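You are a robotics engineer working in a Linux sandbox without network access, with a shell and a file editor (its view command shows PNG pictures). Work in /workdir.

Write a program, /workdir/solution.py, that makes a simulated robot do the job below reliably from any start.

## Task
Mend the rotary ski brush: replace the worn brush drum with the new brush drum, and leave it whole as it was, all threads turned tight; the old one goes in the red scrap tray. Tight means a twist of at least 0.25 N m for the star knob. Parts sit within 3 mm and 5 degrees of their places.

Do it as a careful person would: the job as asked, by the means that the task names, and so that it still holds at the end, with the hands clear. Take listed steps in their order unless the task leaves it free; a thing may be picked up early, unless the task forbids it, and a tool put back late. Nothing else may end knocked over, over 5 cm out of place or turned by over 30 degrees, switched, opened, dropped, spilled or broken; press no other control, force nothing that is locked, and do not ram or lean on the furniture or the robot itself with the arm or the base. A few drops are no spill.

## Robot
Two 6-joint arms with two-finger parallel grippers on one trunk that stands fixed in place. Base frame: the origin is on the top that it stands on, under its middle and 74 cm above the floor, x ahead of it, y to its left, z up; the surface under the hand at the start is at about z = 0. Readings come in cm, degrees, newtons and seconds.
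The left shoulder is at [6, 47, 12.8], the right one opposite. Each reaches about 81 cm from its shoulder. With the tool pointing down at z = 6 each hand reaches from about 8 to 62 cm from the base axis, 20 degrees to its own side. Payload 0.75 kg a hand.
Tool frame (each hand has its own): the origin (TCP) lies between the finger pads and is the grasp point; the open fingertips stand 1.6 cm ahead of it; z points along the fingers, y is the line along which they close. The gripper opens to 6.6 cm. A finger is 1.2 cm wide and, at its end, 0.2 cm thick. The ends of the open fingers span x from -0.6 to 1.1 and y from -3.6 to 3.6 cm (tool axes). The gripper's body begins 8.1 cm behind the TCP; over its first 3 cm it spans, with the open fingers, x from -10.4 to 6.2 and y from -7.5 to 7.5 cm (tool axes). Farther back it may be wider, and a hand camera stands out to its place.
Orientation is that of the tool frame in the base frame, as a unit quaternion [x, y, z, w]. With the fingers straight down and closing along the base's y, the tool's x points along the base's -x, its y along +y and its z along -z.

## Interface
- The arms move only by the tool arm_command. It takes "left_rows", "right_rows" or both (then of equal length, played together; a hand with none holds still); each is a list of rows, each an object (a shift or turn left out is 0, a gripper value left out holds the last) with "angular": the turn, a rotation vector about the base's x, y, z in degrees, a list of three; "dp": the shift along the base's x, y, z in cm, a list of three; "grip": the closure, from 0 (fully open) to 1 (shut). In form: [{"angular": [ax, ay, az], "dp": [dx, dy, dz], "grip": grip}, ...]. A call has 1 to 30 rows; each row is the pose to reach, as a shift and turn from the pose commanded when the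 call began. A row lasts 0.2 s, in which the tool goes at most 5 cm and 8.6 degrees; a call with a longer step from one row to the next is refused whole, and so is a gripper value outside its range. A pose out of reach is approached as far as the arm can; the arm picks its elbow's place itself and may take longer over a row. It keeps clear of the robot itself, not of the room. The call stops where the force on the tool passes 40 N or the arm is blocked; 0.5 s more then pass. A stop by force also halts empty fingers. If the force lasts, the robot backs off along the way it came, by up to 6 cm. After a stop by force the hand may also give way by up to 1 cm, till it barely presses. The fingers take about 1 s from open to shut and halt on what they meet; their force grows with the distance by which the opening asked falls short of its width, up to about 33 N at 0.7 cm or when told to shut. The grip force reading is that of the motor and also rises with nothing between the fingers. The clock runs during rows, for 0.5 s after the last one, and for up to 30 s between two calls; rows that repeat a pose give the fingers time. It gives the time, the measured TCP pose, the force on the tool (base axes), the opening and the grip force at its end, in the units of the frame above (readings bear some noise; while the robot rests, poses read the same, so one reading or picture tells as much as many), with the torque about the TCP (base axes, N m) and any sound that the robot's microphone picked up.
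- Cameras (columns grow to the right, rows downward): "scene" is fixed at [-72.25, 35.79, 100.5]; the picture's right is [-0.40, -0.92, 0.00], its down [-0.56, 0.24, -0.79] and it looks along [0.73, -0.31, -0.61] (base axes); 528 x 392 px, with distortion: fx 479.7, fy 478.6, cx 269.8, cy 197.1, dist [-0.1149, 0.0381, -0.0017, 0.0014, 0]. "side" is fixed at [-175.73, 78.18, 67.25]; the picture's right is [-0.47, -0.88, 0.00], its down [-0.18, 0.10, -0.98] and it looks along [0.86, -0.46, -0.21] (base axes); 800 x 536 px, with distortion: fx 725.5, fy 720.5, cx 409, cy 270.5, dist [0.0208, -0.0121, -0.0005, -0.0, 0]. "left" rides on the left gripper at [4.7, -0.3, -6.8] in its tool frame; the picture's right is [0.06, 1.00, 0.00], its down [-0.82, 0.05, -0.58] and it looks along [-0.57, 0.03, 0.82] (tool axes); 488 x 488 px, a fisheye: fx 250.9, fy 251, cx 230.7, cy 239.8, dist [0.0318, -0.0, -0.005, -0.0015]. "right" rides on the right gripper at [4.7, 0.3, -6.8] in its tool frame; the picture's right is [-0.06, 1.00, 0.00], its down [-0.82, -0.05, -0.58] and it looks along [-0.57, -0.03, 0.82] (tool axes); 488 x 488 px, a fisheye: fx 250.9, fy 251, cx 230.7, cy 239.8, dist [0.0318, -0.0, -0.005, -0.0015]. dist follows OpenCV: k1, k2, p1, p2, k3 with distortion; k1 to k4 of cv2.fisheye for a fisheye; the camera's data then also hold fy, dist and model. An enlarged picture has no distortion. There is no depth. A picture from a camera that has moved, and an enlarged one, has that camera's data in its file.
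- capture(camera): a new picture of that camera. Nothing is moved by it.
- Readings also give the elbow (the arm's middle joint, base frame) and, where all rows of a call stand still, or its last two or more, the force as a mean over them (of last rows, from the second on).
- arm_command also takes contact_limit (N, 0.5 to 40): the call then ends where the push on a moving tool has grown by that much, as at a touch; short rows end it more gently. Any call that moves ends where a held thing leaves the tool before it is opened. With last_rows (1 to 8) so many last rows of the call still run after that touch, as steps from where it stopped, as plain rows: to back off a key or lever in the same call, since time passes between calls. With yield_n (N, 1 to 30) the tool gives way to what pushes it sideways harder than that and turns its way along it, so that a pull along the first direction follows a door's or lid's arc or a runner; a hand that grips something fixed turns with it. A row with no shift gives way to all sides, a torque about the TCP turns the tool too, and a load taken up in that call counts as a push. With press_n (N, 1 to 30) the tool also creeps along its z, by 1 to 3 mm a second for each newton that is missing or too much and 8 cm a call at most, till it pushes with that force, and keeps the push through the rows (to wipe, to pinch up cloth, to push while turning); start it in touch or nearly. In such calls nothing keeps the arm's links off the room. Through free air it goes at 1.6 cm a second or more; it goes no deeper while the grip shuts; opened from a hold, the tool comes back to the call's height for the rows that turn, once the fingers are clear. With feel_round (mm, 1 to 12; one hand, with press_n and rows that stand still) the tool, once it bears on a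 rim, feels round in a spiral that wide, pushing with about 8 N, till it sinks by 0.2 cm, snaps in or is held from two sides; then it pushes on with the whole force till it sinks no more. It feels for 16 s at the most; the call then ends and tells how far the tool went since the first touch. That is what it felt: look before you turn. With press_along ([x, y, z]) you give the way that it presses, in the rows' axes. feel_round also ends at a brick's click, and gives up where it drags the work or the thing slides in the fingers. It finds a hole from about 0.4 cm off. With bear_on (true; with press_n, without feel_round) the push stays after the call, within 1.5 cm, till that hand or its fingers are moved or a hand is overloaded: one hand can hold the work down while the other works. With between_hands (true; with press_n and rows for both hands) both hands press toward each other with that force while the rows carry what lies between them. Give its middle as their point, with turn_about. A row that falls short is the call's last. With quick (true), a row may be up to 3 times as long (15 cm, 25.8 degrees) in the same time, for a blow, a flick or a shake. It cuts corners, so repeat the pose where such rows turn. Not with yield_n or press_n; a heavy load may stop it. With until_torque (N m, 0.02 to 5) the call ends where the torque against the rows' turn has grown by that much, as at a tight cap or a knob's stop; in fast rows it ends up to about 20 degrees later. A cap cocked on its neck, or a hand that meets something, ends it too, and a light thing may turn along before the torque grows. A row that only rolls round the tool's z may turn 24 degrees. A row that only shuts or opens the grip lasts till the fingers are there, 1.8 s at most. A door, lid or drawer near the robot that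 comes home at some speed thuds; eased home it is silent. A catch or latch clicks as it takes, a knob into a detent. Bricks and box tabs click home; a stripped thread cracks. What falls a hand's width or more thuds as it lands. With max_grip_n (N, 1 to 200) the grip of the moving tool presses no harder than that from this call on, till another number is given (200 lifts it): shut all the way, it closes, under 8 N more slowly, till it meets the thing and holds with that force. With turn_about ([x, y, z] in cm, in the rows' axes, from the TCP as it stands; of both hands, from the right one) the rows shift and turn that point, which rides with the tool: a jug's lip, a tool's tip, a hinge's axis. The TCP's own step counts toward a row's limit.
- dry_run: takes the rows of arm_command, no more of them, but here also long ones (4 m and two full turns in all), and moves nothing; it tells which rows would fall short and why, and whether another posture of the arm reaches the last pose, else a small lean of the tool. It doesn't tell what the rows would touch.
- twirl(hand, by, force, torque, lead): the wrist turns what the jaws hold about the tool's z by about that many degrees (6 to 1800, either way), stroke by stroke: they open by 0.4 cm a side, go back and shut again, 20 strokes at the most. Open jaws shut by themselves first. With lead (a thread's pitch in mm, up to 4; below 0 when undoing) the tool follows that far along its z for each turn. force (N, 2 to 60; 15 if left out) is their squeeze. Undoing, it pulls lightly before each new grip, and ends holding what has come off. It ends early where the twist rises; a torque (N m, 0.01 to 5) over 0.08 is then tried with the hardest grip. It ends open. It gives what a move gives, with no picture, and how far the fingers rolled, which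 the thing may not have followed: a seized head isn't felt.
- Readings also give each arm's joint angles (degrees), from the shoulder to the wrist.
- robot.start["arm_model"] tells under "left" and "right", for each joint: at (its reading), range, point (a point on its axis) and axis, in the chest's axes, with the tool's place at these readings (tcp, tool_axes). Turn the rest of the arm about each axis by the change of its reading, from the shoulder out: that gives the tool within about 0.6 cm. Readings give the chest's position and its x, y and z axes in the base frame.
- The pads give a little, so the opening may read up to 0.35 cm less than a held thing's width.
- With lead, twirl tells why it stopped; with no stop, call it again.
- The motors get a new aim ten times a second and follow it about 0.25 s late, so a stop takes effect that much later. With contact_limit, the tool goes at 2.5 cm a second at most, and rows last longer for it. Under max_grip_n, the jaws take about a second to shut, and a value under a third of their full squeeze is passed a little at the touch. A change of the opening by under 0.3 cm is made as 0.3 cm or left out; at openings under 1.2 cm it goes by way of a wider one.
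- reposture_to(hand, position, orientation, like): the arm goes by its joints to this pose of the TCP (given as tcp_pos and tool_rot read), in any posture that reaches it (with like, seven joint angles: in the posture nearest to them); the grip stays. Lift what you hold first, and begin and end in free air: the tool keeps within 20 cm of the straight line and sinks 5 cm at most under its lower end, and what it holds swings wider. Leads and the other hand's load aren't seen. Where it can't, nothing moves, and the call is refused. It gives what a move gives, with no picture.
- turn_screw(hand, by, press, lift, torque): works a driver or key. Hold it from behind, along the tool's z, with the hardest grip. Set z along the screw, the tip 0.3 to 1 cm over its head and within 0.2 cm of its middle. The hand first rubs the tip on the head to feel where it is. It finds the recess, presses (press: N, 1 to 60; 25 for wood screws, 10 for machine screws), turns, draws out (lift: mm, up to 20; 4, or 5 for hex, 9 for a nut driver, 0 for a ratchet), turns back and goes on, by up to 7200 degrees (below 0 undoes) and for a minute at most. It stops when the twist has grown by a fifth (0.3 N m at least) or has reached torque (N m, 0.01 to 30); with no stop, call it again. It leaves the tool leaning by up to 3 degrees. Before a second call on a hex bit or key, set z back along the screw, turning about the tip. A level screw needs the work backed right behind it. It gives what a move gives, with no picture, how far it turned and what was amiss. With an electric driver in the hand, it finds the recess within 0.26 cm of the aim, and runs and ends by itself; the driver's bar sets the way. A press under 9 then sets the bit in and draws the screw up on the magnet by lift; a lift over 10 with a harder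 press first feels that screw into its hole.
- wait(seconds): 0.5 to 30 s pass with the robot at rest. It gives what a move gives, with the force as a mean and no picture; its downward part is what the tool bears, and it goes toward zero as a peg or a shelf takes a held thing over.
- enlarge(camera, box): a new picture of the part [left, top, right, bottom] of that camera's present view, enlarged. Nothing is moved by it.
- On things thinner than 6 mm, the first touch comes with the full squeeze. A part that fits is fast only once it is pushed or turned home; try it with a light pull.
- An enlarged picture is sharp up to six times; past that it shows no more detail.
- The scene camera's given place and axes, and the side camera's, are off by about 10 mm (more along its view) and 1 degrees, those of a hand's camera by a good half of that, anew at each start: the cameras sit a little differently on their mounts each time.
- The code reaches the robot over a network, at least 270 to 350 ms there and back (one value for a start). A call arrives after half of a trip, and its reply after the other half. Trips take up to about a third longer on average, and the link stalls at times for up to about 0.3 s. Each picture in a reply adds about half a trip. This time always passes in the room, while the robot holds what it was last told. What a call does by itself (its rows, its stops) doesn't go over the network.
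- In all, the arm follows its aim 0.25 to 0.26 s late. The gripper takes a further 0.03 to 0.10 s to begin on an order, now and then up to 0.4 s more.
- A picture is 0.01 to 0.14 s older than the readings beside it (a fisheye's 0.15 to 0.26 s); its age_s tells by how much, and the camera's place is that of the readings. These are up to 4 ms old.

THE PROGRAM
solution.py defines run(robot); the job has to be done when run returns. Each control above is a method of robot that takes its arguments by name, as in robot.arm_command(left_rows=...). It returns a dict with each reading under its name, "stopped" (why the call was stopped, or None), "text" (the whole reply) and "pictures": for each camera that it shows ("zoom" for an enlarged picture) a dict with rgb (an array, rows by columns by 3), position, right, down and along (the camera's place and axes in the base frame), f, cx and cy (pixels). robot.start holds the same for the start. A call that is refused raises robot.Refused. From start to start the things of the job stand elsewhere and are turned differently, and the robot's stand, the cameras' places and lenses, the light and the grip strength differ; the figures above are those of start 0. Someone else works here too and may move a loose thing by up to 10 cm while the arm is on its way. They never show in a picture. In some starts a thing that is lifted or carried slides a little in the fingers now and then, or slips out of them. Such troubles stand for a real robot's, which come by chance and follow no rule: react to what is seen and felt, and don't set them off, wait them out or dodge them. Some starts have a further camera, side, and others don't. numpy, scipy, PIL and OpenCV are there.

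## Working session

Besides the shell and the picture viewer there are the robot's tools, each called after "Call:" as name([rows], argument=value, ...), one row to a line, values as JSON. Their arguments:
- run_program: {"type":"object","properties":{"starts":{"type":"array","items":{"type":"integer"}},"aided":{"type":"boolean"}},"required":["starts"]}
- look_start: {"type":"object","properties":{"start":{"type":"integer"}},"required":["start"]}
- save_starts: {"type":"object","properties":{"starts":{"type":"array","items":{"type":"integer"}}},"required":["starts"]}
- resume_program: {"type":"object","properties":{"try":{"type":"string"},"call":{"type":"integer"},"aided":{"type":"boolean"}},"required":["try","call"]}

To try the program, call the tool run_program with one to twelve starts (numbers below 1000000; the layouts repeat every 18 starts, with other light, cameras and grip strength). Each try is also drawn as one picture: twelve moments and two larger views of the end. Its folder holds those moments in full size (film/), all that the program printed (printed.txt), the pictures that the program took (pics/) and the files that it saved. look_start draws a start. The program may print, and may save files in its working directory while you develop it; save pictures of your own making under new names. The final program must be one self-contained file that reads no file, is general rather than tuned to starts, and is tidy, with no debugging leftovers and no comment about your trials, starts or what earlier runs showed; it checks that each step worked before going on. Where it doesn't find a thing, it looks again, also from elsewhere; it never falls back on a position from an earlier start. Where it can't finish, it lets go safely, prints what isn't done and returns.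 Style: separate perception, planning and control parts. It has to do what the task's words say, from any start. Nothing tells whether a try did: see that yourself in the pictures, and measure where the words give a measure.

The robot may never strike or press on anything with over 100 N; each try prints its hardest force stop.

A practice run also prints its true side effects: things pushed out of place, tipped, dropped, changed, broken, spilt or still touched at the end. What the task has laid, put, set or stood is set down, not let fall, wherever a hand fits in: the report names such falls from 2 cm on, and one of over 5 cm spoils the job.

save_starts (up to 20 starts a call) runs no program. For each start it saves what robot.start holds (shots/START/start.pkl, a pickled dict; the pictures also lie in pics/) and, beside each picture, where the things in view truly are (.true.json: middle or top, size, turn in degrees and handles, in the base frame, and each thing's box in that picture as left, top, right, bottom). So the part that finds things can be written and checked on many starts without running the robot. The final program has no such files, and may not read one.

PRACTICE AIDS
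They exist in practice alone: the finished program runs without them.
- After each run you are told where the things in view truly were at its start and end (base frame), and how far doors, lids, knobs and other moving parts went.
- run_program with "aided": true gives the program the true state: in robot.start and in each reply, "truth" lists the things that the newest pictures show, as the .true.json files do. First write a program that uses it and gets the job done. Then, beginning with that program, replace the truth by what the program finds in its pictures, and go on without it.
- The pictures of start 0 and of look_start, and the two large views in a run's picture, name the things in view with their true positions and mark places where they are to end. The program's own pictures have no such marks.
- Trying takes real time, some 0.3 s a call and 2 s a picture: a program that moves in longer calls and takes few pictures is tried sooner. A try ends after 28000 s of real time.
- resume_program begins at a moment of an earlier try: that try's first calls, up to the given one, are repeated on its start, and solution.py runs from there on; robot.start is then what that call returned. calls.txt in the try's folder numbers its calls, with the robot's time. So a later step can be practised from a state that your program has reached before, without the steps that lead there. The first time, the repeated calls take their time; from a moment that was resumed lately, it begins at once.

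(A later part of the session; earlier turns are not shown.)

```bash
cd /workdir; for s in 139 140 141 142 143 144; do echo "== $s"; awk '/TEST DROP/{f=1} f' runs/039_start$s/log.txt | grep -E "MISHAP|sight#.*q(0\.[6-9]|1).*s $|rearrange|TEST|MOVED|stopped" | grep -v "sight#[0-9]* stand\|CRASH\|no room to look" | sed -E 's/star knob/K/g; s/ +/ /g; s/ d \[[^]]*\]//; s/ err\[.*Tz[-0-9.]*//; s/ [0-9.]+s $//' | cut -c1-150 | uniq -f 3 | head -32; done
```

```text
== 139
!!!! TEST DROP 165 row 6 K [34.0, -30.3, 1.2] y170.0 t180 f0.0
!!!! MISHAP 166 383.8 the K slipped out of the fingers p[ 31.4 -27.51 14.31] az-42
 sight#27 Kinv q0.87 [ 32.87 -30.12 0.2 ] y20.2 t0.9 | K [34.0, -30.3, 1.2] y170.0 t180 f0.0
 [181 418.9] rearrange Kinv
 sight#29 Kinv q0.92 [ 32.81 -30.06 0.02] y20.2 t1.4 | K [34.0, -30.3, 1.2] y170.0 t180 f0.0
 ** MOVED 191 arm_command K [34.0, -30.3, 1.2] -> [33.6, -30.8, 1.2] yaw 170.0 170.0 tilt 180
 sight#31 Kside q0.81 [ 36.45 -46.56 0.01] y-85.3 t1.7 | K [37.8, -46.4, 1.8] y-174.0 t90 f-0.9
 [205 457.4] rearrange Kside
 sight#32 Kside q0.86 [ 36.9 -46.25 0.05] y-84.6 t8.1 | K [37.8, -46.4, 1.8] y-174.0 t90 f-0.9
 sight#34 K q0.64 [ 37.03 -46.45 -0.04] y-2.3 t0.0 | K [38.3, -46.2, 1.2] y-122.0 t0 f0.0
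 sight#35 K q0.85 [ 37.14 -46.04 -0.06] y-2.0 t0.0 | K [38.3, -46.2, 1.2] y-122.0 t0 f0.0
!!!! TEST DROP 240 row 1 K [37.7, -45.0, 1.5] y-127.0 t40 f-0.9
!!!! MISHAP 241 522.5 the K slipped out of the fingers p[ 37.1 -42.16 9.63] az-56
 sight#41 Ktip q0.77 [ 36.09 -44.79 -0.26] y139.1 t18.1 | K [37.7, -45.0, 1.5] y-127.0 t40 f-0.9
 [256 558.0] rearrange Ktip
 sight#44 Ktip q0.86 [ 36.04 -44.94 -0.06] y139.4 t18.6 | K [37.7, -45.0, 1.5] y-127.0 t40 f-0.9
 sight#45 K q0.84 [ 36.78 -38.31 3.14] y-160.4 t1.4 | K [38.0, -38.4, 4.3] y-160.0 t2 f3.1
 sight#46 K q0.90 [ 36.92 -38.08 0.03] y-160.7 t0.0 | K [38.1, -38.2, 1.2] y-160.0 t0 f0.0
 sight#47 K q0.91 [ 36.95 -38.04 -0.03] y-160.4 t0.0 | K [38.1, -38.2, 1.2] y-160.0 t0 f0.0
!!!! TEST DROP 291 row 8 K [35.5, 0.1, 1.8] y29.0 t90 f-0.9
!!!! MISHAP 292 621.5 the K slipped out of the fingers p[ 20.56 -18.54 16.16] az0
 sight#68 Kside q0.79 [34.13 0.33 0.17] y118.3 t2.1 | K [35.5, 0.1, 1.8] y29.0 t90 f-0.9
 [322 725.1] rearrange Kside
 sight#72 Kside q0.80 [34.28 0.27 0.04] y118.1 t1.3 | K [35.5, 0.1, 1.8] y29.0 t90 f-0.9
!!!! MISHAP 325 731.4 the hand has no room to pinch the K p[33.33 -6.11 11.41] az-101
 [330 740.6] rearrange Kside
 sight#74 Kside q0.77 [34.19 0.58 -0.64] y118.7 t4.3 | K [35.5, 0.1, 1.8] y29.0 t90 f-0.9
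!!!! MISHAP 333 746.3 the hand has no room to pinch the K p[34.67 0.71 29.08] az-59
 [338 754.5] rearrange Kside
 sight#76 Kside q0.81 [34.11 0.41 -0.82] y118.8 t0.6 | K [35.5, 0.1, 1.8] y29.0 t90 f-0.9
!!!! MISHAP 341 761.3 the hand has no room to pinch the K p[34.67 0.9 28.61] az-80
== 140
!!!! TEST DROP 163 row 17 K [16.5, -17.2, 3.0] y-43.0 t0 f1.8
!!!! MISHAP 164 393.9 the K slipped out of the fingers p[ 11.04 -16.67 18.44] az15
 sight#24 K q0.76 [ 16.86 -17.66 1.68] y-164.2 t0.0 | K [16.5, -17.2, 3.0] y-43.0 t0 f1.8
 sight#26 Ktip q0.84 [ 16.76 -17.77 1.26] y-10.9 t19.7 | K [16.5, -17.2, 3.0] y-43.0 t0 f1.8
 sight#29 K q0.87 [ 16.75 -17.57 1.64] y-164.0 t0.0 | K [16.5, -17.2, 3.0] y-43.0 t0 f1.8
 sight#30 K q0.75 [ 38.07 -43.46 3.07] y159.2 t0.2 | K [38.2, -42.9, 4.8] y-80.0 t0 f3.6
 sight#31 K q0.95 [ 39.17 -44.09 -0.38] y158.4 t0.0 | K [39.3, -43.4, 1.2] y-81.0 t0 f0.0
 sight#32 K q0.93 [ 39.13 -44.05 -0.41] y158.5 t0.0 | K [39.3, -43.4, 1.2] y-81.0 t0 f0.0
!!!! TEST DROP 213 row 15 K [16.5, -15.8, 3.0] y42.0 t0 f1.8
!!!! MISHAP 214 485.3 the K slipped out of the fingers p[ 11.28 -15.96 18.05] az15
 sight#39 Kinv q0.69 [ 16.98 -16.2 2.27] y10.3 t5.6 | K [16.5, -15.8, 3.0] y42.0 t0 f1.8
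 [229 512.9] rearrange Kinv
 sight#42 K q0.80 [ 17.04 -16.35 1.82] y41.0 t0.0 | K [16.5, -15.8, 3.0] y42.0 t0 f1.8
!!!! MISHAP 238 524.8 the K has tipped p[ 20.17 -18.39 22.16] az-20
 sight#47 K q0.87 [ 16.88 -16.26 1.61] y40.9 t0.0 | K [16.5, -15.8, 3.0] y42.0 t0 f1.8
!!!! TEST DROP 256 row 14 K [36.6, -31.7, 1.2] y62.0 t180 f0.0
!!!! MISHAP 257 571.3 the K slipped out of the fingers p[ 38.63 -41.83 4.62] az-77
 sight#54 Kinv q0.90 [ 36.75 -32.48 -0.11] y31.3 t0.4 | K [36.6, -31.7, 1.2] y62.0 t180 f0.0
 [272 609.2] rearrange Kinv
 sight#56 Kinv q0.81 [ 36.71 -32.34 -0.33] y31.4 t1.0 | K [36.6, -31.7, 1.2] y62.0 t180 f0.0
 ** MOVED 277 arm_command K [36.6, -31.7, 1.2] -> [42.7, -38.8, 1.1] yaw 62.0 66.0 tilt 180
!!!! MISHAP 282 624.9 the fingers missed the K p[ 37.09 -33.48 1.14] az-29
 [287 633.4] rearrange Kinv
 sight#62 Kinv q0.95 [ 42.6 -39.71 -0.5 ] y35.1 t2.6 | K [42.7, -38.8, 1.2] y66.0 t180 f0.0
 sight#63 Kinv q0.93 [ 42.62 -39.54 -0.42] y35.4 t1.1 | K [42.7, -38.8, 1.2] y66.0 t180 f0.0
 sight#65 Kside q0.83 [ 36.78 -54.08 -0.18] y-97.3 t0.2 | K [36.9, -53.3, 1.8] y-8.0 t90 f-0.9
 [320 694.9] rearrange Kside
 sight#66 Kside q0.77 [ 36.45 -53.98 -0.29] y-98.7 t6.7 | K [36.9, -53.3, 1.8] y-8.0 t90 f-0.9
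 sight#68 K q0.85 [ 36.92 -53.94 -0.1 ] y-2.7 t0.0 | K [37.0, -53.4, 1.2] y-62.0 t0 f0.0
 sight#69 K q0.93 [ 36.81 -53.88 -0.43] y-2.8 t0.0 | K [37.0, -53.4, 1.2] y-62.0 t0 f0.0
 sight#70 K q0.84 [ 37.08 -47.81 2.91] y93.5 t0.6 | K [37.2, -47.2, 4.6] y33.0 t3 f3.3
 sight#71 K q0.91 [ 37.05 -48.07 -0.38] y91.8 t0.0 | K [37.2, -47.5, 1.2] y33.0 t0 f0.0
== 141
!!!! TEST DROP 139 row 8 K [-5.4, -19.0, 1.2] y-40.0 t180 f0.0
!!!! MISHAP 140 344.2 the K slipped out of the fingers p[ 33.49 -29.26 18.76] az-50
 sight#24 Kinv q0.84 [ -5.21 -19.11 0.07] y-9.9 t0.3 | K [-5.4, -19.0, 1.2] y-40.0 t180 f0.0
 [155 376.8] rearrange Kinv
 sight#26 Kinv q0.83 [ -5.1 -19.1 0.19] y-9.9 t0.1 | K [-5.4, -19.0, 1.2] y-40.0 t180 f0.0
!!!! MISHAP 158 380.2 the hand has no room to pinch the K p[ 0.53 -21.03 30.14] az-20
 [163 386.6] rearrange Kinv
 sight#28 Kinv q0.89 [ -5.15 -18.99 0.2 ] y-9.9 t0.1 | K [-5.4, -19.0, 1.2] y-40.0 t180 f0.0
!!!! MISHAP 166 390.0 the hand has no room to pinch the K p[ 0.97 -18.86 30. ] az-0
 [171 396.2] rearrange Kinv
 sight#30 Kinv q0.82 [ -5.15 -19.09 0.14] y-9.9 t0.2 | K [-5.4, -19.0, 1.2] y-40.0 t180 f0.0
!!!! MISHAP 174 399.8 the hand has no room to pinch the K p[ 0.52 -21.01 30.13] az-20
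 [179 406.1] rearrange Kinv
 sight#32 Kinv q0.88 [ -5.16 -18.98 0.23] y-10.0 t0.3 | K [-5.4, -19.0, 1.2] y-40.0 t180 f0.0
!!!! MISHAP 182 409.4 the hand has no room to pinch the K p[ 0.89 -18.77 30.15] az-0
 [187 415.9] rearrange Kinv
 sight#34 Kinv q0.78 [ -5.4 -19.22 0. ] y-9.6 t0.1 | K [-5.4, -19.0, 1.2] y-40.0 t180 f0.0
!!!! MISHAP 190 419.4 the hand has no room to pinch the K p[ 0.39 -21.29 12.24] az-20
== 142
!!!! TEST DROP 139 row 15 K [34.9, -34.1, 1.2] y-122.0 t0 f0.0
!!!! MISHAP 140 372.8 the K slipped out of the fingers p[ 35.06 -34.03 4.78] az-62
 sight#21 K q0.85 [ 35.25 -33.83 0.54] y-2.1 t0.0 | K [34.9, -34.1, 1.2] y-122.0 t0 f0.0
 sight#26 K q0.87 [ 35.22 -34.02 0.25] y-2.4 t0.0 | K [34.9, -34.1, 1.2] y-122.0 t0 f0.0
!!!! TEST DROP 166 row 16 K [23.5, -22.6, 2.2] y160.0 t90 f0.4
!!!! MISHAP 167 433.8 the K slipped out of the fingers p[ 18.05 -14.87 16.73] az-22
 sight#31 Kside q0.95 [ 23.66 -22.31 0.62] y-110.5 t1.6 | K [23.5, -22.6, 2.2] y160.0 t90 f0.4
 [182 464.5] rearrange Kside
 sight#35 Kside q0.91 [ 23.92 -22.49 0.55] y-110.5 t6.2 | K [23.5, -22.6, 2.2] y160.0 t90 f0.4
 ** MOVED 190 arm_command K [23.5, -22.6, 2.2] -> [24.0, -21.8, 2.2] yaw 160.0 158.0 tilt 90
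 ** MOVED 190 arm_command red scrap tray [26.9, -20.1, 1.5] -> [27.4, -19.4, 1.5] yaw -141.0 -143.0 tilt 0
 ** MOVED 193 arm_command K [24.6, -21.2, 2.2] -> [26.8, -22.1, 2.5] yaw 156.0 100.0 tilt 96
 ** MOVED 193 arm_command red scrap tray [28.1, -18.9, 1.5] -> [30.8, -23.7, 2.3] yaw -145.0 160.0 tilt 6
!!!! MISHAP 193 483.4 the fingers missed the K p[ 23.75 -23.39 3.23] az69
 ** MOVED 194 arm_command red scrap tray [30.8, -23.7, 2.3] -> [30.8, -23.8, 1.5] yaw 160.0 159.0 tilt 0
 [198 494.4] rearrange Kside
 sight#55 Kside q0.82 [ 27.14 -21.86 0.68] y-170.0 t1.3 | K [27.0, -22.1, 2.2] y100.0 t90 f0.4
 sight#58 Kside q0.78 [ 27.18 -22.01 0.65] y-169.9 t1.8 | K [27.0, -22.1, 2.2] y100.0 t90 f0.4
 sight#59 Kside q0.69 [ 36.66 -39.74 2.96] y106.8 t1.8 | K [36.4, -39.8, 4.6] y17.0 t90 f2.7
 sight#60 Kside q0.87 [ 37.04 -39.95 0.26] y106.9 t0.7 | K [36.9, -40.1, 1.8] y17.0 t90 f0.0
 [244 612.6] rearrange Kside
 sight#61 Kside q0.78 [ 37.12 -39.87 0.28] y106.7 t1.7 | K [36.9, -40.1, 1.8] y17.0 t90 f0.0
 sight#62 K q0.83 [ 36.94 -38.1 2.83] y-162.9 t0.4 | K [36.6, -38.2, 3.7] y17.0 t2 f2.5
 sight#63 K q0.88 [ 37.07 -37.89 0.3 ] y-161.4 t0.0 | K [36.7, -38.0, 1.2] y19.0 t0 f0.0
 sight#64 K q0.86 [ 36.97 -37.84 -0.19] y-161.5 t0.0 | K [36.7, -38.0, 1.2] y19.0 t0 f0.0
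!!!! TEST DROP 278 row 6 K [31.5, -36.0, 1.2] y59.0 t180 f0.0
!!!! MISHAP 279 676.5 the K slipped out of the fingers p[ 28.07 -21.44 14.14] az-13
 sight#71 Kinv q0.90 [ 31.85 -35.76 0.48] y29.2 t0.8 | K [31.5, -36.0, 1.2] y59.0 t180 f0.0
 [294 709.1] rearrange Kinv
 sight#73 Kinv q0.96 [ 31.74 -35.81 0.15] y28.8 t1.3 | K [31.5, -36.0, 1.2] y59.0 t180 f0.0
 sight#75 Kside q0.88 [ 37.27 -41.82 0.27] y-76.2 t0.7 | K [37.2, -41.9, 1.8] y14.0 t90 f-0.9
 [317 747.4] rearrange Kside
== 143
!!!! TEST DROP 164 row 19 K [40.0, -41.2, 1.6] y-107.0 t50 f-1.3
!!!! MISHAP 165 385.9 the K slipped out of the fingers p[ 37.05 -54.19 4.6 ] az-99
 sight#26 Ktip q0.70 [ 39.39 -41.54 -0.42] y30.2 t1.1 | K [40.0, -41.2, 1.6] y-107.0 t50 f-1.3
 [180 423.4] rearrange Ktip
 sight#29 Ktip q0.74 [ 39.34 -41.74 -0.16] y30.2 t0.7 | K [40.0, -41.2, 1.6] y-107.0 t50 f-1.3
 sight#30 K q0.91 [ 36.94 -56.33 2.91] y174.8 t1.0 | K [37.8, -55.7, 4.1] y-64.0 t1 f2.9
 sight#31 K q0.93 [ 37.07 -56.06 -0.09] y175.8 t0.0 | K [37.9, -55.5, 1.2] y-63.0 t0 f0.0
 sight#32 K q0.91 [ 37.01 -56.09 -0.17] y175.7 t0.0 | K [37.9, -55.5, 1.2] y-63.0 t0 f0.0
!!!! TEST DROP 215 row 20 K [34.4, -27.0, 1.2] y37.0 t0 f0.0
!!!! MISHAP 216 488.1 the K slipped out of the fingers p[ 29.09 -25.07 16.42] az-69
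 sight#36 K q0.77 [ 33.81 -27.46 0.4 ] y36.1 t0.0 | K [34.4, -27.0, 1.2] y37.0 t0 f0.0
 sight#41 K q0.80 [ 33.82 -27.47 0.05] y36.0 t0.0 | K [34.4, -27.0, 1.2] y37.0 t0 f0.0
!!!! TEST DROP 242 row 18 K [11.2, -4.9, 1.2] y-105.0 t180 f0.0
!!!! MISHAP 243 542.6 the K slipped out of the fingers p[ 11.73 -15.66 28.89] az16
 sight#48 Kinv q0.87 [10.87 -5.22 0.1 ] y44.1 t0.9 | K [11.2, -4.9, 1.2] y-105.0 t180 f0.0
 [258 573.8] rearrange Kinv
 sight#50 Kinv q0.89 [10.77 -5.1 0.17] y43.8 t1.5 | K [11.2, -4.9, 1.2] y-105.0 t180 f0.0
!!!! MISHAP 261 577.4 the hand has no room to pinch the K p[10.83 -5.09 29.49] az-19
 [266 583.7] rearrange Kinv
 sight#52 Kinv q0.88 [10.82 -5.18 0.11] y44.1 t1.1 | K [11.2, -4.9, 1.2] y-105.0 t180 f0.0
!!!! MISHAP 269 587.5 the hand has no room to pinch the K p[10.8 -4.99 29.99] az-40
 [274 593.7] rearrange Kinv
 sight#54 Kinv q0.93 [10.88 -5.16 -0.09] y44.1 t0.8 | K [11.2, -4.9, 1.2] y-105.0 t180 f0.0
!!!! MISHAP 277 598.5 the hand has no room to pinch the K p[10.8 -5.34 11.97] az-40
== 144
!!!! TEST DROP 159 row 6 K [23.3, -40.9, 1.2] y73.0 t180 f0.0
!!!! MISHAP 160 368.6 the K slipped out of the fingers p[ 32.03 -29.84 13.19] az-45
 sight#30 Kinv q0.82 [ 23.36 -41.48 0.05] y42.1 t0.6 | K [23.3, -40.9, 1.2] y73.0 t180 f0.0
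 [178 417.5] rearrange Kinv
 sight#32 Kinv q0.85 [ 23.3 -41.37 -0.13] y42.2 t1.3 | K [23.3, -40.9, 1.2] y73.0 t180 f0.0
 sight#34 Kside q0.87 [ 36.66 -54.31 -0.28] y-99.6 t1.0 | K [37.0, -53.4, 1.8] y-8.0 t90 f0.0
 [202 457.1] rearrange Kside
 sight#35 Kside q0.79 [ 36.43 -54.07 -0.46] y-99.3 t11.8 | K [37.0, -53.4, 1.8] y-8.0 t90 f0.0
 sight#36 Kside q0.68 [ 36.3 -54.27 2.99] y-99.7 t5.7 | K [36.4, -53.2, 5.3] y-9.0 t91 f3.1
 ** MOVED 227 arm_command K [37.5, -53.0, 2.1] -> [38.1, -53.0, 1.8] yaw -9.0 -8.0 tilt 90
 sight#37 Kside q0.76 [ 37.82 -53.89 -0.39] y-99.0 t1.1 | K [38.1, -53.0, 1.8] y-8.0 t90 f0.0
 [228 498.6] rearrange Kside
 sight#38 Kside q0.79 [ 37.53 -53.81 -0.37] y-98.9 t11.9 | K [38.1, -53.0, 1.8] y-8.0 t90 f0.0
 ** MOVED 252 arm_command K [37.1, -53.2, 2.1] -> [38.1, -53.3, 1.8] yaw -8.0 -8.0 tilt 90
 sight#40 Kside q0.74 [ 37.8 -54.17 -0.35] y-99.1 t1.3 | K [38.1, -53.3, 1.8] y-8.0 t90 f0.0
 [253 535.5] rearrange Kside
 sight#41 Kside q0.76 [ 37.5 -54.09 -0.35] y-99.2 t12.4 | K [38.1, -53.3, 1.8] y-8.0 t90 f0.0
 ** MOVED 276 arm_command K [37.2, -53.2, 2.1] -> [37.8, -53.2, 1.8] yaw -9.0 -9.0 tilt 90
 sight#43 Kside q0.79 [ 37.56 -54.15 -0.37] y-99.5 t1.3 | K [37.8, -53.2, 1.8] y-9.0 t90 f0.0
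!!!! MISHAP 277 571.7 the K does not stand p[ 36.97 -54.53 6.87] az-99
 [282 581.9] rearrange Kside
 sight#45 Kside q0.84 [ 37.5 -54.04 -0.37] y-100.1 t3.3 | K [37.8, -53.2, 1.8] y-9.0 t90 f0.0
 sight#47 K q0.77 [ 36.93 -53.87 -0.22] y-5.1 t0.0 | K [37.1, -53.1, 1.2] y-5.0 t0 f0.0
 sight#48 K q0.90 [ 36.93 -53.88 -0.4 ] y-5.7 t0.0 | K [37.1, -53.1, 1.2] y-5.0 t0 f0.0
!!!! TEST DROP 319 row 6 K [14.2, -20.9, 1.2] y9.0 t180 f0.0
!!!! MISHAP 320 663.0 the K slipped out of the fingers p[ 26.52 -23.51 14.09] az-26
 sight#55 Kinv q0.82 [ 14.65 -21.38 0.05] y38.3 t0.4 | K [14.2, -20.9, 1.2] y9.0 t180 f0.0
 [335 695.1] rearrange Kinv
 sight#57 Kinv q0.84 [ 14.57 -21.37 -0.04] y38.8 t0.3 | K [14.2, -20.9, 1.2] y9.0 t180 f0.0
 sight#59 Kside q0.85 [ 36.85 -54.25 -0.27] y-98.6 t0.9 | K [37.1, -53.4, 1.8] y-8.0 t90 f-0.9
 [360 731.6] rearrange Kside
 sight#60 Kside q0.82 [ 36.54 -54.13 -0.37] y-98.8 t12.2 | K [37.1, -53.4, 1.8] y-8.0 t90 f-0.9
```

```bash
cd /workdir && awk '/\[202 457/{f=1} f' runs/039_start144/log.txt | head -26 | cut -c1-200; python3 - <<'EOF'
import pickle
c = pickle.load(open('/workdir/runs/039_start144/calls.pkl','rb'))
for n in range(202, 222):
    if c[n-1][0] == 'dry_run': print(n, c[n-1][2]['text'][:300])
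EOF
awk '/\[182 464/{f=1} f' runs/039_start142/log.txt | head -16 | cut -c1-200;  awk '/\[317 747/{f=1} f' runs/039_start142/log.txt | grep -v "follow\|NONE\|inspect\|stand\|stops so far: ., the hardest at .. N'\]" | head -40 | cut -c1-200
```

```text
 [202 457.1] rearrange Kside
 [202 457.1] inspect Kside
    [204 465.2] follow  7  p[ 36.89 -54.55  11.94] az-122 err[ 0.24 -0.23 -0.06] w6.6 F[1.8, -0.1, 2.7] Tz-0.02 
   sight#35 Kside q0.79 [ 36.43 -54.07  -0.46] y-99.3 t11.8 d [-0.23  0.24 -0.17] | star knob [37.0, -53.4, 1.8] y-8.0 t90 f0.0 0.5s 
    [207 469.8] follow  6  p[ 37.47 -55.03   6.15] az-99 err[-0.23 -0.15 -0.01] w5.68 F[1.2, -0.8, 2.9] Tz0.09 
 [207 469.8] grasp Kside  
    [208 471.0] follow  6 1  p[ 37.72 -54.96   5.01] az-99 err[ 0.3  -0.12  0.23] w5.68 F[0.9, -0.8, 2.0] Tz0.09 
    [209 472.1] follow   p[ 37.02 -54.76   3.75] az-99 err[-0.17  0.06  0.04] w5.68 F[1.0, -0.7, 2.5] Tz0.14 
    [210 473.2] follow   p[ 36.73 -54.71   2.98] az-99 err[-0.29  0.09  0.06] w5.68 F[1.5, 0.6, 2.1] Tz0.04 
    [211 474.3] follow   p[ 36.44 -54.65   2.34] az-99 err[-0.44  0.13  0.1 ] w5.68 F[1.4, -0.2, 2.9] Tz0.02 
    [211 474.3] lower  False p[ 36.44 -54.65   2.34] az-99 err[-0.44  0.13  0.1 ] w5.68 F[1.4, -0.2, 2.9] Tz0.02 
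    [212 476.3] grip 0  p[ 36.39 -54.67   2.19] az-99 err[-0.5   0.11 -0.05] w3.92 F[0.0, -0.4, 4.5] Tz0.09 
    [213 477.3] follow   1  p[ 36.35 -54.65   3.6 ] az-100 err[-0.54  0.12 -0.13] w3.92 F[-1.0, -0.4, -3.6] Tz0.07 | star knob [36.6, -53.3, 3.2] y-9.0 t90 f1.4 
    [214 479.2] follow   1  p[ 37.26 -54.88  13.91] az-100 err[ 0.38 -0.1  -0.09] w3.92 F[-1.0, 0.2, -4.6] Tz-0.04 | star knob [37.5, -53.5, 13.6] y-9.0 t90 f11.7 
 [215 479.2] set_down 
    [216 485.5] follow    p[ 35.99 -54.46   5.7 ] az-99 err[-0.43  0.08  0.09] w3.92 F[5.9, -0.3, -2.1] Tz-0.05 | star knob [36.4, -53.1, 5.3] y-9.0 t91 f3.1 
 [216 485.5] measure_hold 
   sight#36 Kside q0.68 [ 36.3  -54.27   2.99] y-99.7 t5.7 d [-0.34 -0.32 -0.08] | star knob [36.4, -53.2, 5.3] y-9.0 t91 f3.1 1.3s 
    [218 488.3] follow   1  p[ 36.78 -54.59   4.13] az-99 err[-0.19 -0.19  0.06] w3.92 F[-4.6, 2.8, -0.7] Tz-0.1 | star knob [37.2, -53.2, 3.8] y-9.0 t93 f1.6 
    [219 489.4] follow   p[ 36.88 -54.46   3.78] az-99 err[-0.09 -0.06  0.11] w3.92 F[-4.7, 2.2, -0.8] Tz-0.09 | star knob [37.3, -53.1, 3.5] y-9.0 t94 f1.3 
    [220 490.4] follow   p[ 37.03 -54.47   3.46] az-99 err[ 0.06 -0.07  0.19] w3.92 F[-2.8, 0.6, 1.3] Tz-0.08 | star knob [37.4, -53.1, 3.1] y-9.0 t94 f1.0 
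    [221 491.5] follow   p[ 36.92 -54.43   2.94] az-99 err[-0.05 -0.03  0.07] w3.92 F[1.3, -1.5, 2.9] Tz0.09 | star knob [37.3, -53.1, 2.6] y-9.0 t94 f0.5 
    [222 492.6] follow   p[ 37.02 -54.33   2.51] az-99 err[0.06 0.07 0.04] w3.92 F[1.5, 0.0, 2.5] Tz-0.07 | star knob [37.4, -53.0, 2.2] y-9.0 t94 f0.0 
    [223 493.6] follow   p[ 37.07 -54.39   2.29] az-99 err[0.1  0.   0.22] w3.88 F[1.4, -0.5, 6.3] Tz0.08 | star knob [37.5, -53.0, 2.0] y-9.0 t94 f-0.2 
    [224 494.8] follow   p[ 37.01 -54.37   2.03] az-99 err[0.05 0.03 0.36] w3.64 F[-1.0, -0.4, 13.7] Tz0.0 | star knob [37.5, -53.0, 2.1] y-9.0 t92 f-0.3 
    [225 495.9] follow   p[ 37.04 -54.34   1.99] az-99 err[0.08 0.05 0.72] w3.6 F[-3.6, 0.5, 19.7] Tz0.03 | star knob [37.5, -53.0, 2.1] y-9.0 t90 f-0.4 
203 every row is in reach
206 every row is in reach
215 every row is in reach
 [182 464.5] rearrange Kside
 [182 464.5] inspect Kside
    [184 468.4] follow  7  p[ 23.49 -22.35  12.17] az-40 err[-0.17 -0.04  0.17] w6.6 F[5.4, 3.6, -1.3] Tz0.0 
   sight#35 Kside q0.91 [ 23.92 -22.49   0.55] y-110.5 t6.2 d [ 0.25 -0.18 -0.07] | star knob [23.5, -22.6, 2.2] y160.0 t90 f0.4 0.3s 
    [188 476.9] follow  6  p[ 21.57 -26.17   5.66] az71 err[-0.41 -0.08 -0.03] w5.7 F[-0.7, 1.9, 2.6] Tz-0.08 
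 [188 476.9] grasp star knob  
    [189 478.2] follow  6 1  p[ 22.73 -25.36   4.8 ] az69 err[ 0.29 -0.25  0.01] w5.7 F[-1.6, -3.0, 1.4] Tz-0.08 
   ** MOVED 190 arm_command star knob [23.5, -22.6, 2.2] -> [24.0, -21.8, 2.2] yaw 160.0 158.0 tilt 90
   ** MOVED 190 arm_command red scrap tray [26.9, -20.1, 1.5] -> [27.4, -19.4, 1.5] yaw -141.0 -143.0 tilt 0
    [190 479.3] follow   p[ 23.05 -24.44   4.22] az69 err[ 0.24 -0.09  0.14] w5.7 F[-2.7, -3.2, 1.6] Tz-0.04 
    [191 480.4] follow   p[ 23.32 -24.06   3.51] az69 err[ 0.25 -0.27 -0.06] w5.7 F[-2.8, -4.4, 2.7] Tz0.0 
    [192 481.7] follow   p[ 23.64 -23.68   3.03] az69 err[ 0.33 -0.37 -0.1 ] w5.7 F[-2.5, -4.2, 1.2] Tz0.05 
    [192 481.7] lower  False p[ 23.64 -23.68   3.03] az69 err[ 0.33 -0.37 -0.1 ] w5.7 F[-2.5, -4.2, 1.2] Tz0.05 
   ** MOVED 193 arm_command star knob [24.6, -21.2, 2.2] -> [26.8, -22.1, 2.5] yaw 156.0 100.0 tilt 96
   ** MOVED 193 arm_command red scrap tray [28.1, -18.9, 1.5] -> [30.8, -23.7, 2.3] yaw -145.0 160.0 tilt 6
    [193 483.4] grip 0  p[ 23.75 -23.39   3.23] az69 err[ 0.44 -0.08  0.1 ] w0.25 F[-0.4, -0.6, 0.3] Tz0.08 
 [317 747.4] rearrange Kside
   sight#76 Kside q0.84 [ 37.45 -41.66   0.29] y-76.1 t3.4 d [0.19 0.16 0.02] | star knob [37.2, -41.9, 1.8] y14.0 t90 f-0.9 0.5s 
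 [322 758.1] grasp star knob  
    [326 762.7] lower  False p[ 37.81 -42.73   2.6 ] az-76 err[-0.07  0.08 -0.04] w5.8 F[1.3, -0.3, 3.2] Tz0.06 
    [327 764.7] grip 0  p[ 37.76 -42.61   2.61] az-76 err[-0.12  0.2  -0.03] w4.07 F[-1.5, 0.7, 2.8] Tz-0.07 
 [330 767.6] set_down 
 [331 780.9] measure_hold 
    [337 788.9] lower  True p[ 36.85 -41.47   2.33] az-77 err[0.04 0.02 0.41] w4.07 F[-3.3, -0.8, 15.6] Tz0.44 | star knob [36.9, -41.9, 1.2] y-43.0 t0 f0.0 
 [337 788.9] let_go 
   sight#78 star knob q0.85 [ 37.01 -41.93   0.25] y16.8 t0.0 d [-0.02  0.06  0.04] | star knob [36.9, -41.9, 1.2] y-43.0 t0 f0.0 1.3s 
 [340 792.1] approach star knob
   sight#79 star knob q0.89 [ 37.26 -41.82   0.33] y17.0 t0.0 d [0.24 0.11 0.07] | star knob [36.9, -41.9, 1.2] y-43.0 t0 f0.0 1.3s 
 [343 801.6] grasp star knob  
    [347 808.1] lower  False p[ 37.18 -41.8    2.04] az-103 err[-0.08  0.02  0.01] w5.77 F[1.7, -0.7, 3.4] Tz0.02 
    [348 809.5] grip 0  p[ 37.19 -41.73   2.  ] az-103 err[-0.07  0.09 -0.03] w3.54 F[2.3, 0.6, 3.4] Tz0.04 
 [351 816.0] set_down 
 [352 828.7] measure_hold 
   sight#80 star knob q0.79 [ 32.46 -31.82   2.88] y61.7 t0.1 d [-0.03 -0.08 -0.29] | star knob [32.2, -31.9, 4.0] y3.0 t0 f2.9 2.1s 
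    [355 833.4] lower  True p[ 32.79 -31.54   3.96] az-57 err[-0.13  0.37  1.  ] w3.54 F[-5.4, -4.7, 24.7] Tz0.12 | star knob [32.6, -31.7, 3.2] y4.0 t2 f2.0 
 [355 833.4] let_go 
   ** MOVED 357 arm_command star knob [32.7, -31.7, 3.2] -> [34.7, -33.4, 1.8] yaw 3.0 25.0 tilt 90
 [358 836.3] search star knob
   find star knob [(1.7, -32.6, 8), (27.4, -17.2, -72), (-3.1, -6.3, 22), (4.9, -8.6, -84)] | star knob [34.7, -33.4, 1.8] y25.0 t90 f-0.9 4.5s
   sight#87 Kside q0.85 [ 34.98 -33.09   0.34] y-64.7 t0.9 d [-0.07  0.48  0.34] | star knob [34.7, -33.4, 1.8] y25.0 t90 f-0.9 5.4s 
!!!! MISHAP 367 868.0 the star knob has tipped p[ 37.01 -37.04  21.93] az-60 err[-0.04 -0.01 -0.07] w4.65 F[-5.6, 0.9, -2.8] Tz-0.08
[367 868.0] recover 
    [369 886.5] grip 7  p[ 37.14 -37.11  22.  ] az-60 err[ 0.13 -0.07  0.07] w6.6 F[-4.6, 0.7, -1.2] Tz-0.03 
 [372 890.8] rearrange Kside
   sight#91 Kside q0.84 [ 34.82 -33.24   0.29] y-64.9 t6.3 d [-0.17 -0.15 -0.05] | star knob [34.7, -33.4, 1.8] y25.0 t90 f-0.9 0.5s 
 [377 904.5] grasp star knob  
    [381 909.4] lower  False p[ 35.35 -34.08   3.05] az116 err[-0.14 -0.06  0.19] w5.7 F[1.4, -0.8, 2.7] Tz0.08 
    [382 911.4] grip 0  p[ 35.38 -34.04   3.01] az115 err[-0.11 -0.02  0.15] w4.05 F[1.8, -1.0, 2.7] Tz0.01 
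 [385 914.4] set_down 
 [386 929.0] measure_hold 
   sight#92 star knob q0.84 [ 37.07 -38.09   3.18] y-153.9 t2.4 d [ 0.17  0.04 -0.04] | star knob [36.7, -38.1, 4.2] y147.0 t3 f3.0 2.0s 
    [393 938.1] lower  True p[ 37.46 -38.86   2.33] az-70 err[0.18 0.   0.76] w4.05 F[-4.1, -1.1, 10.5] Tz0.01 | star knob [36.9, -38.1, 1.2] y147.0 t4 f-0.1 
 [393 938.1] let_go 
   sight#93 star knob q0.89 [ 37.21 -38.03   0.32] y-152.0 t0.0 d [-0.02 -0.03  0.16] | star knob [36.9, -38.2, 1.2] y148.0 t0 f0.0 1.4s 
 [396 940.6] approach star knob
   sight#94 star knob q0.90 [ 37.21 -38.02   0.3 ] y-152.0 t0.0 d [-0.    0.01 -0.02] | star knob [36.9, -38.2, 1.2] y148.0 t0 f0.0 1.3s 
```

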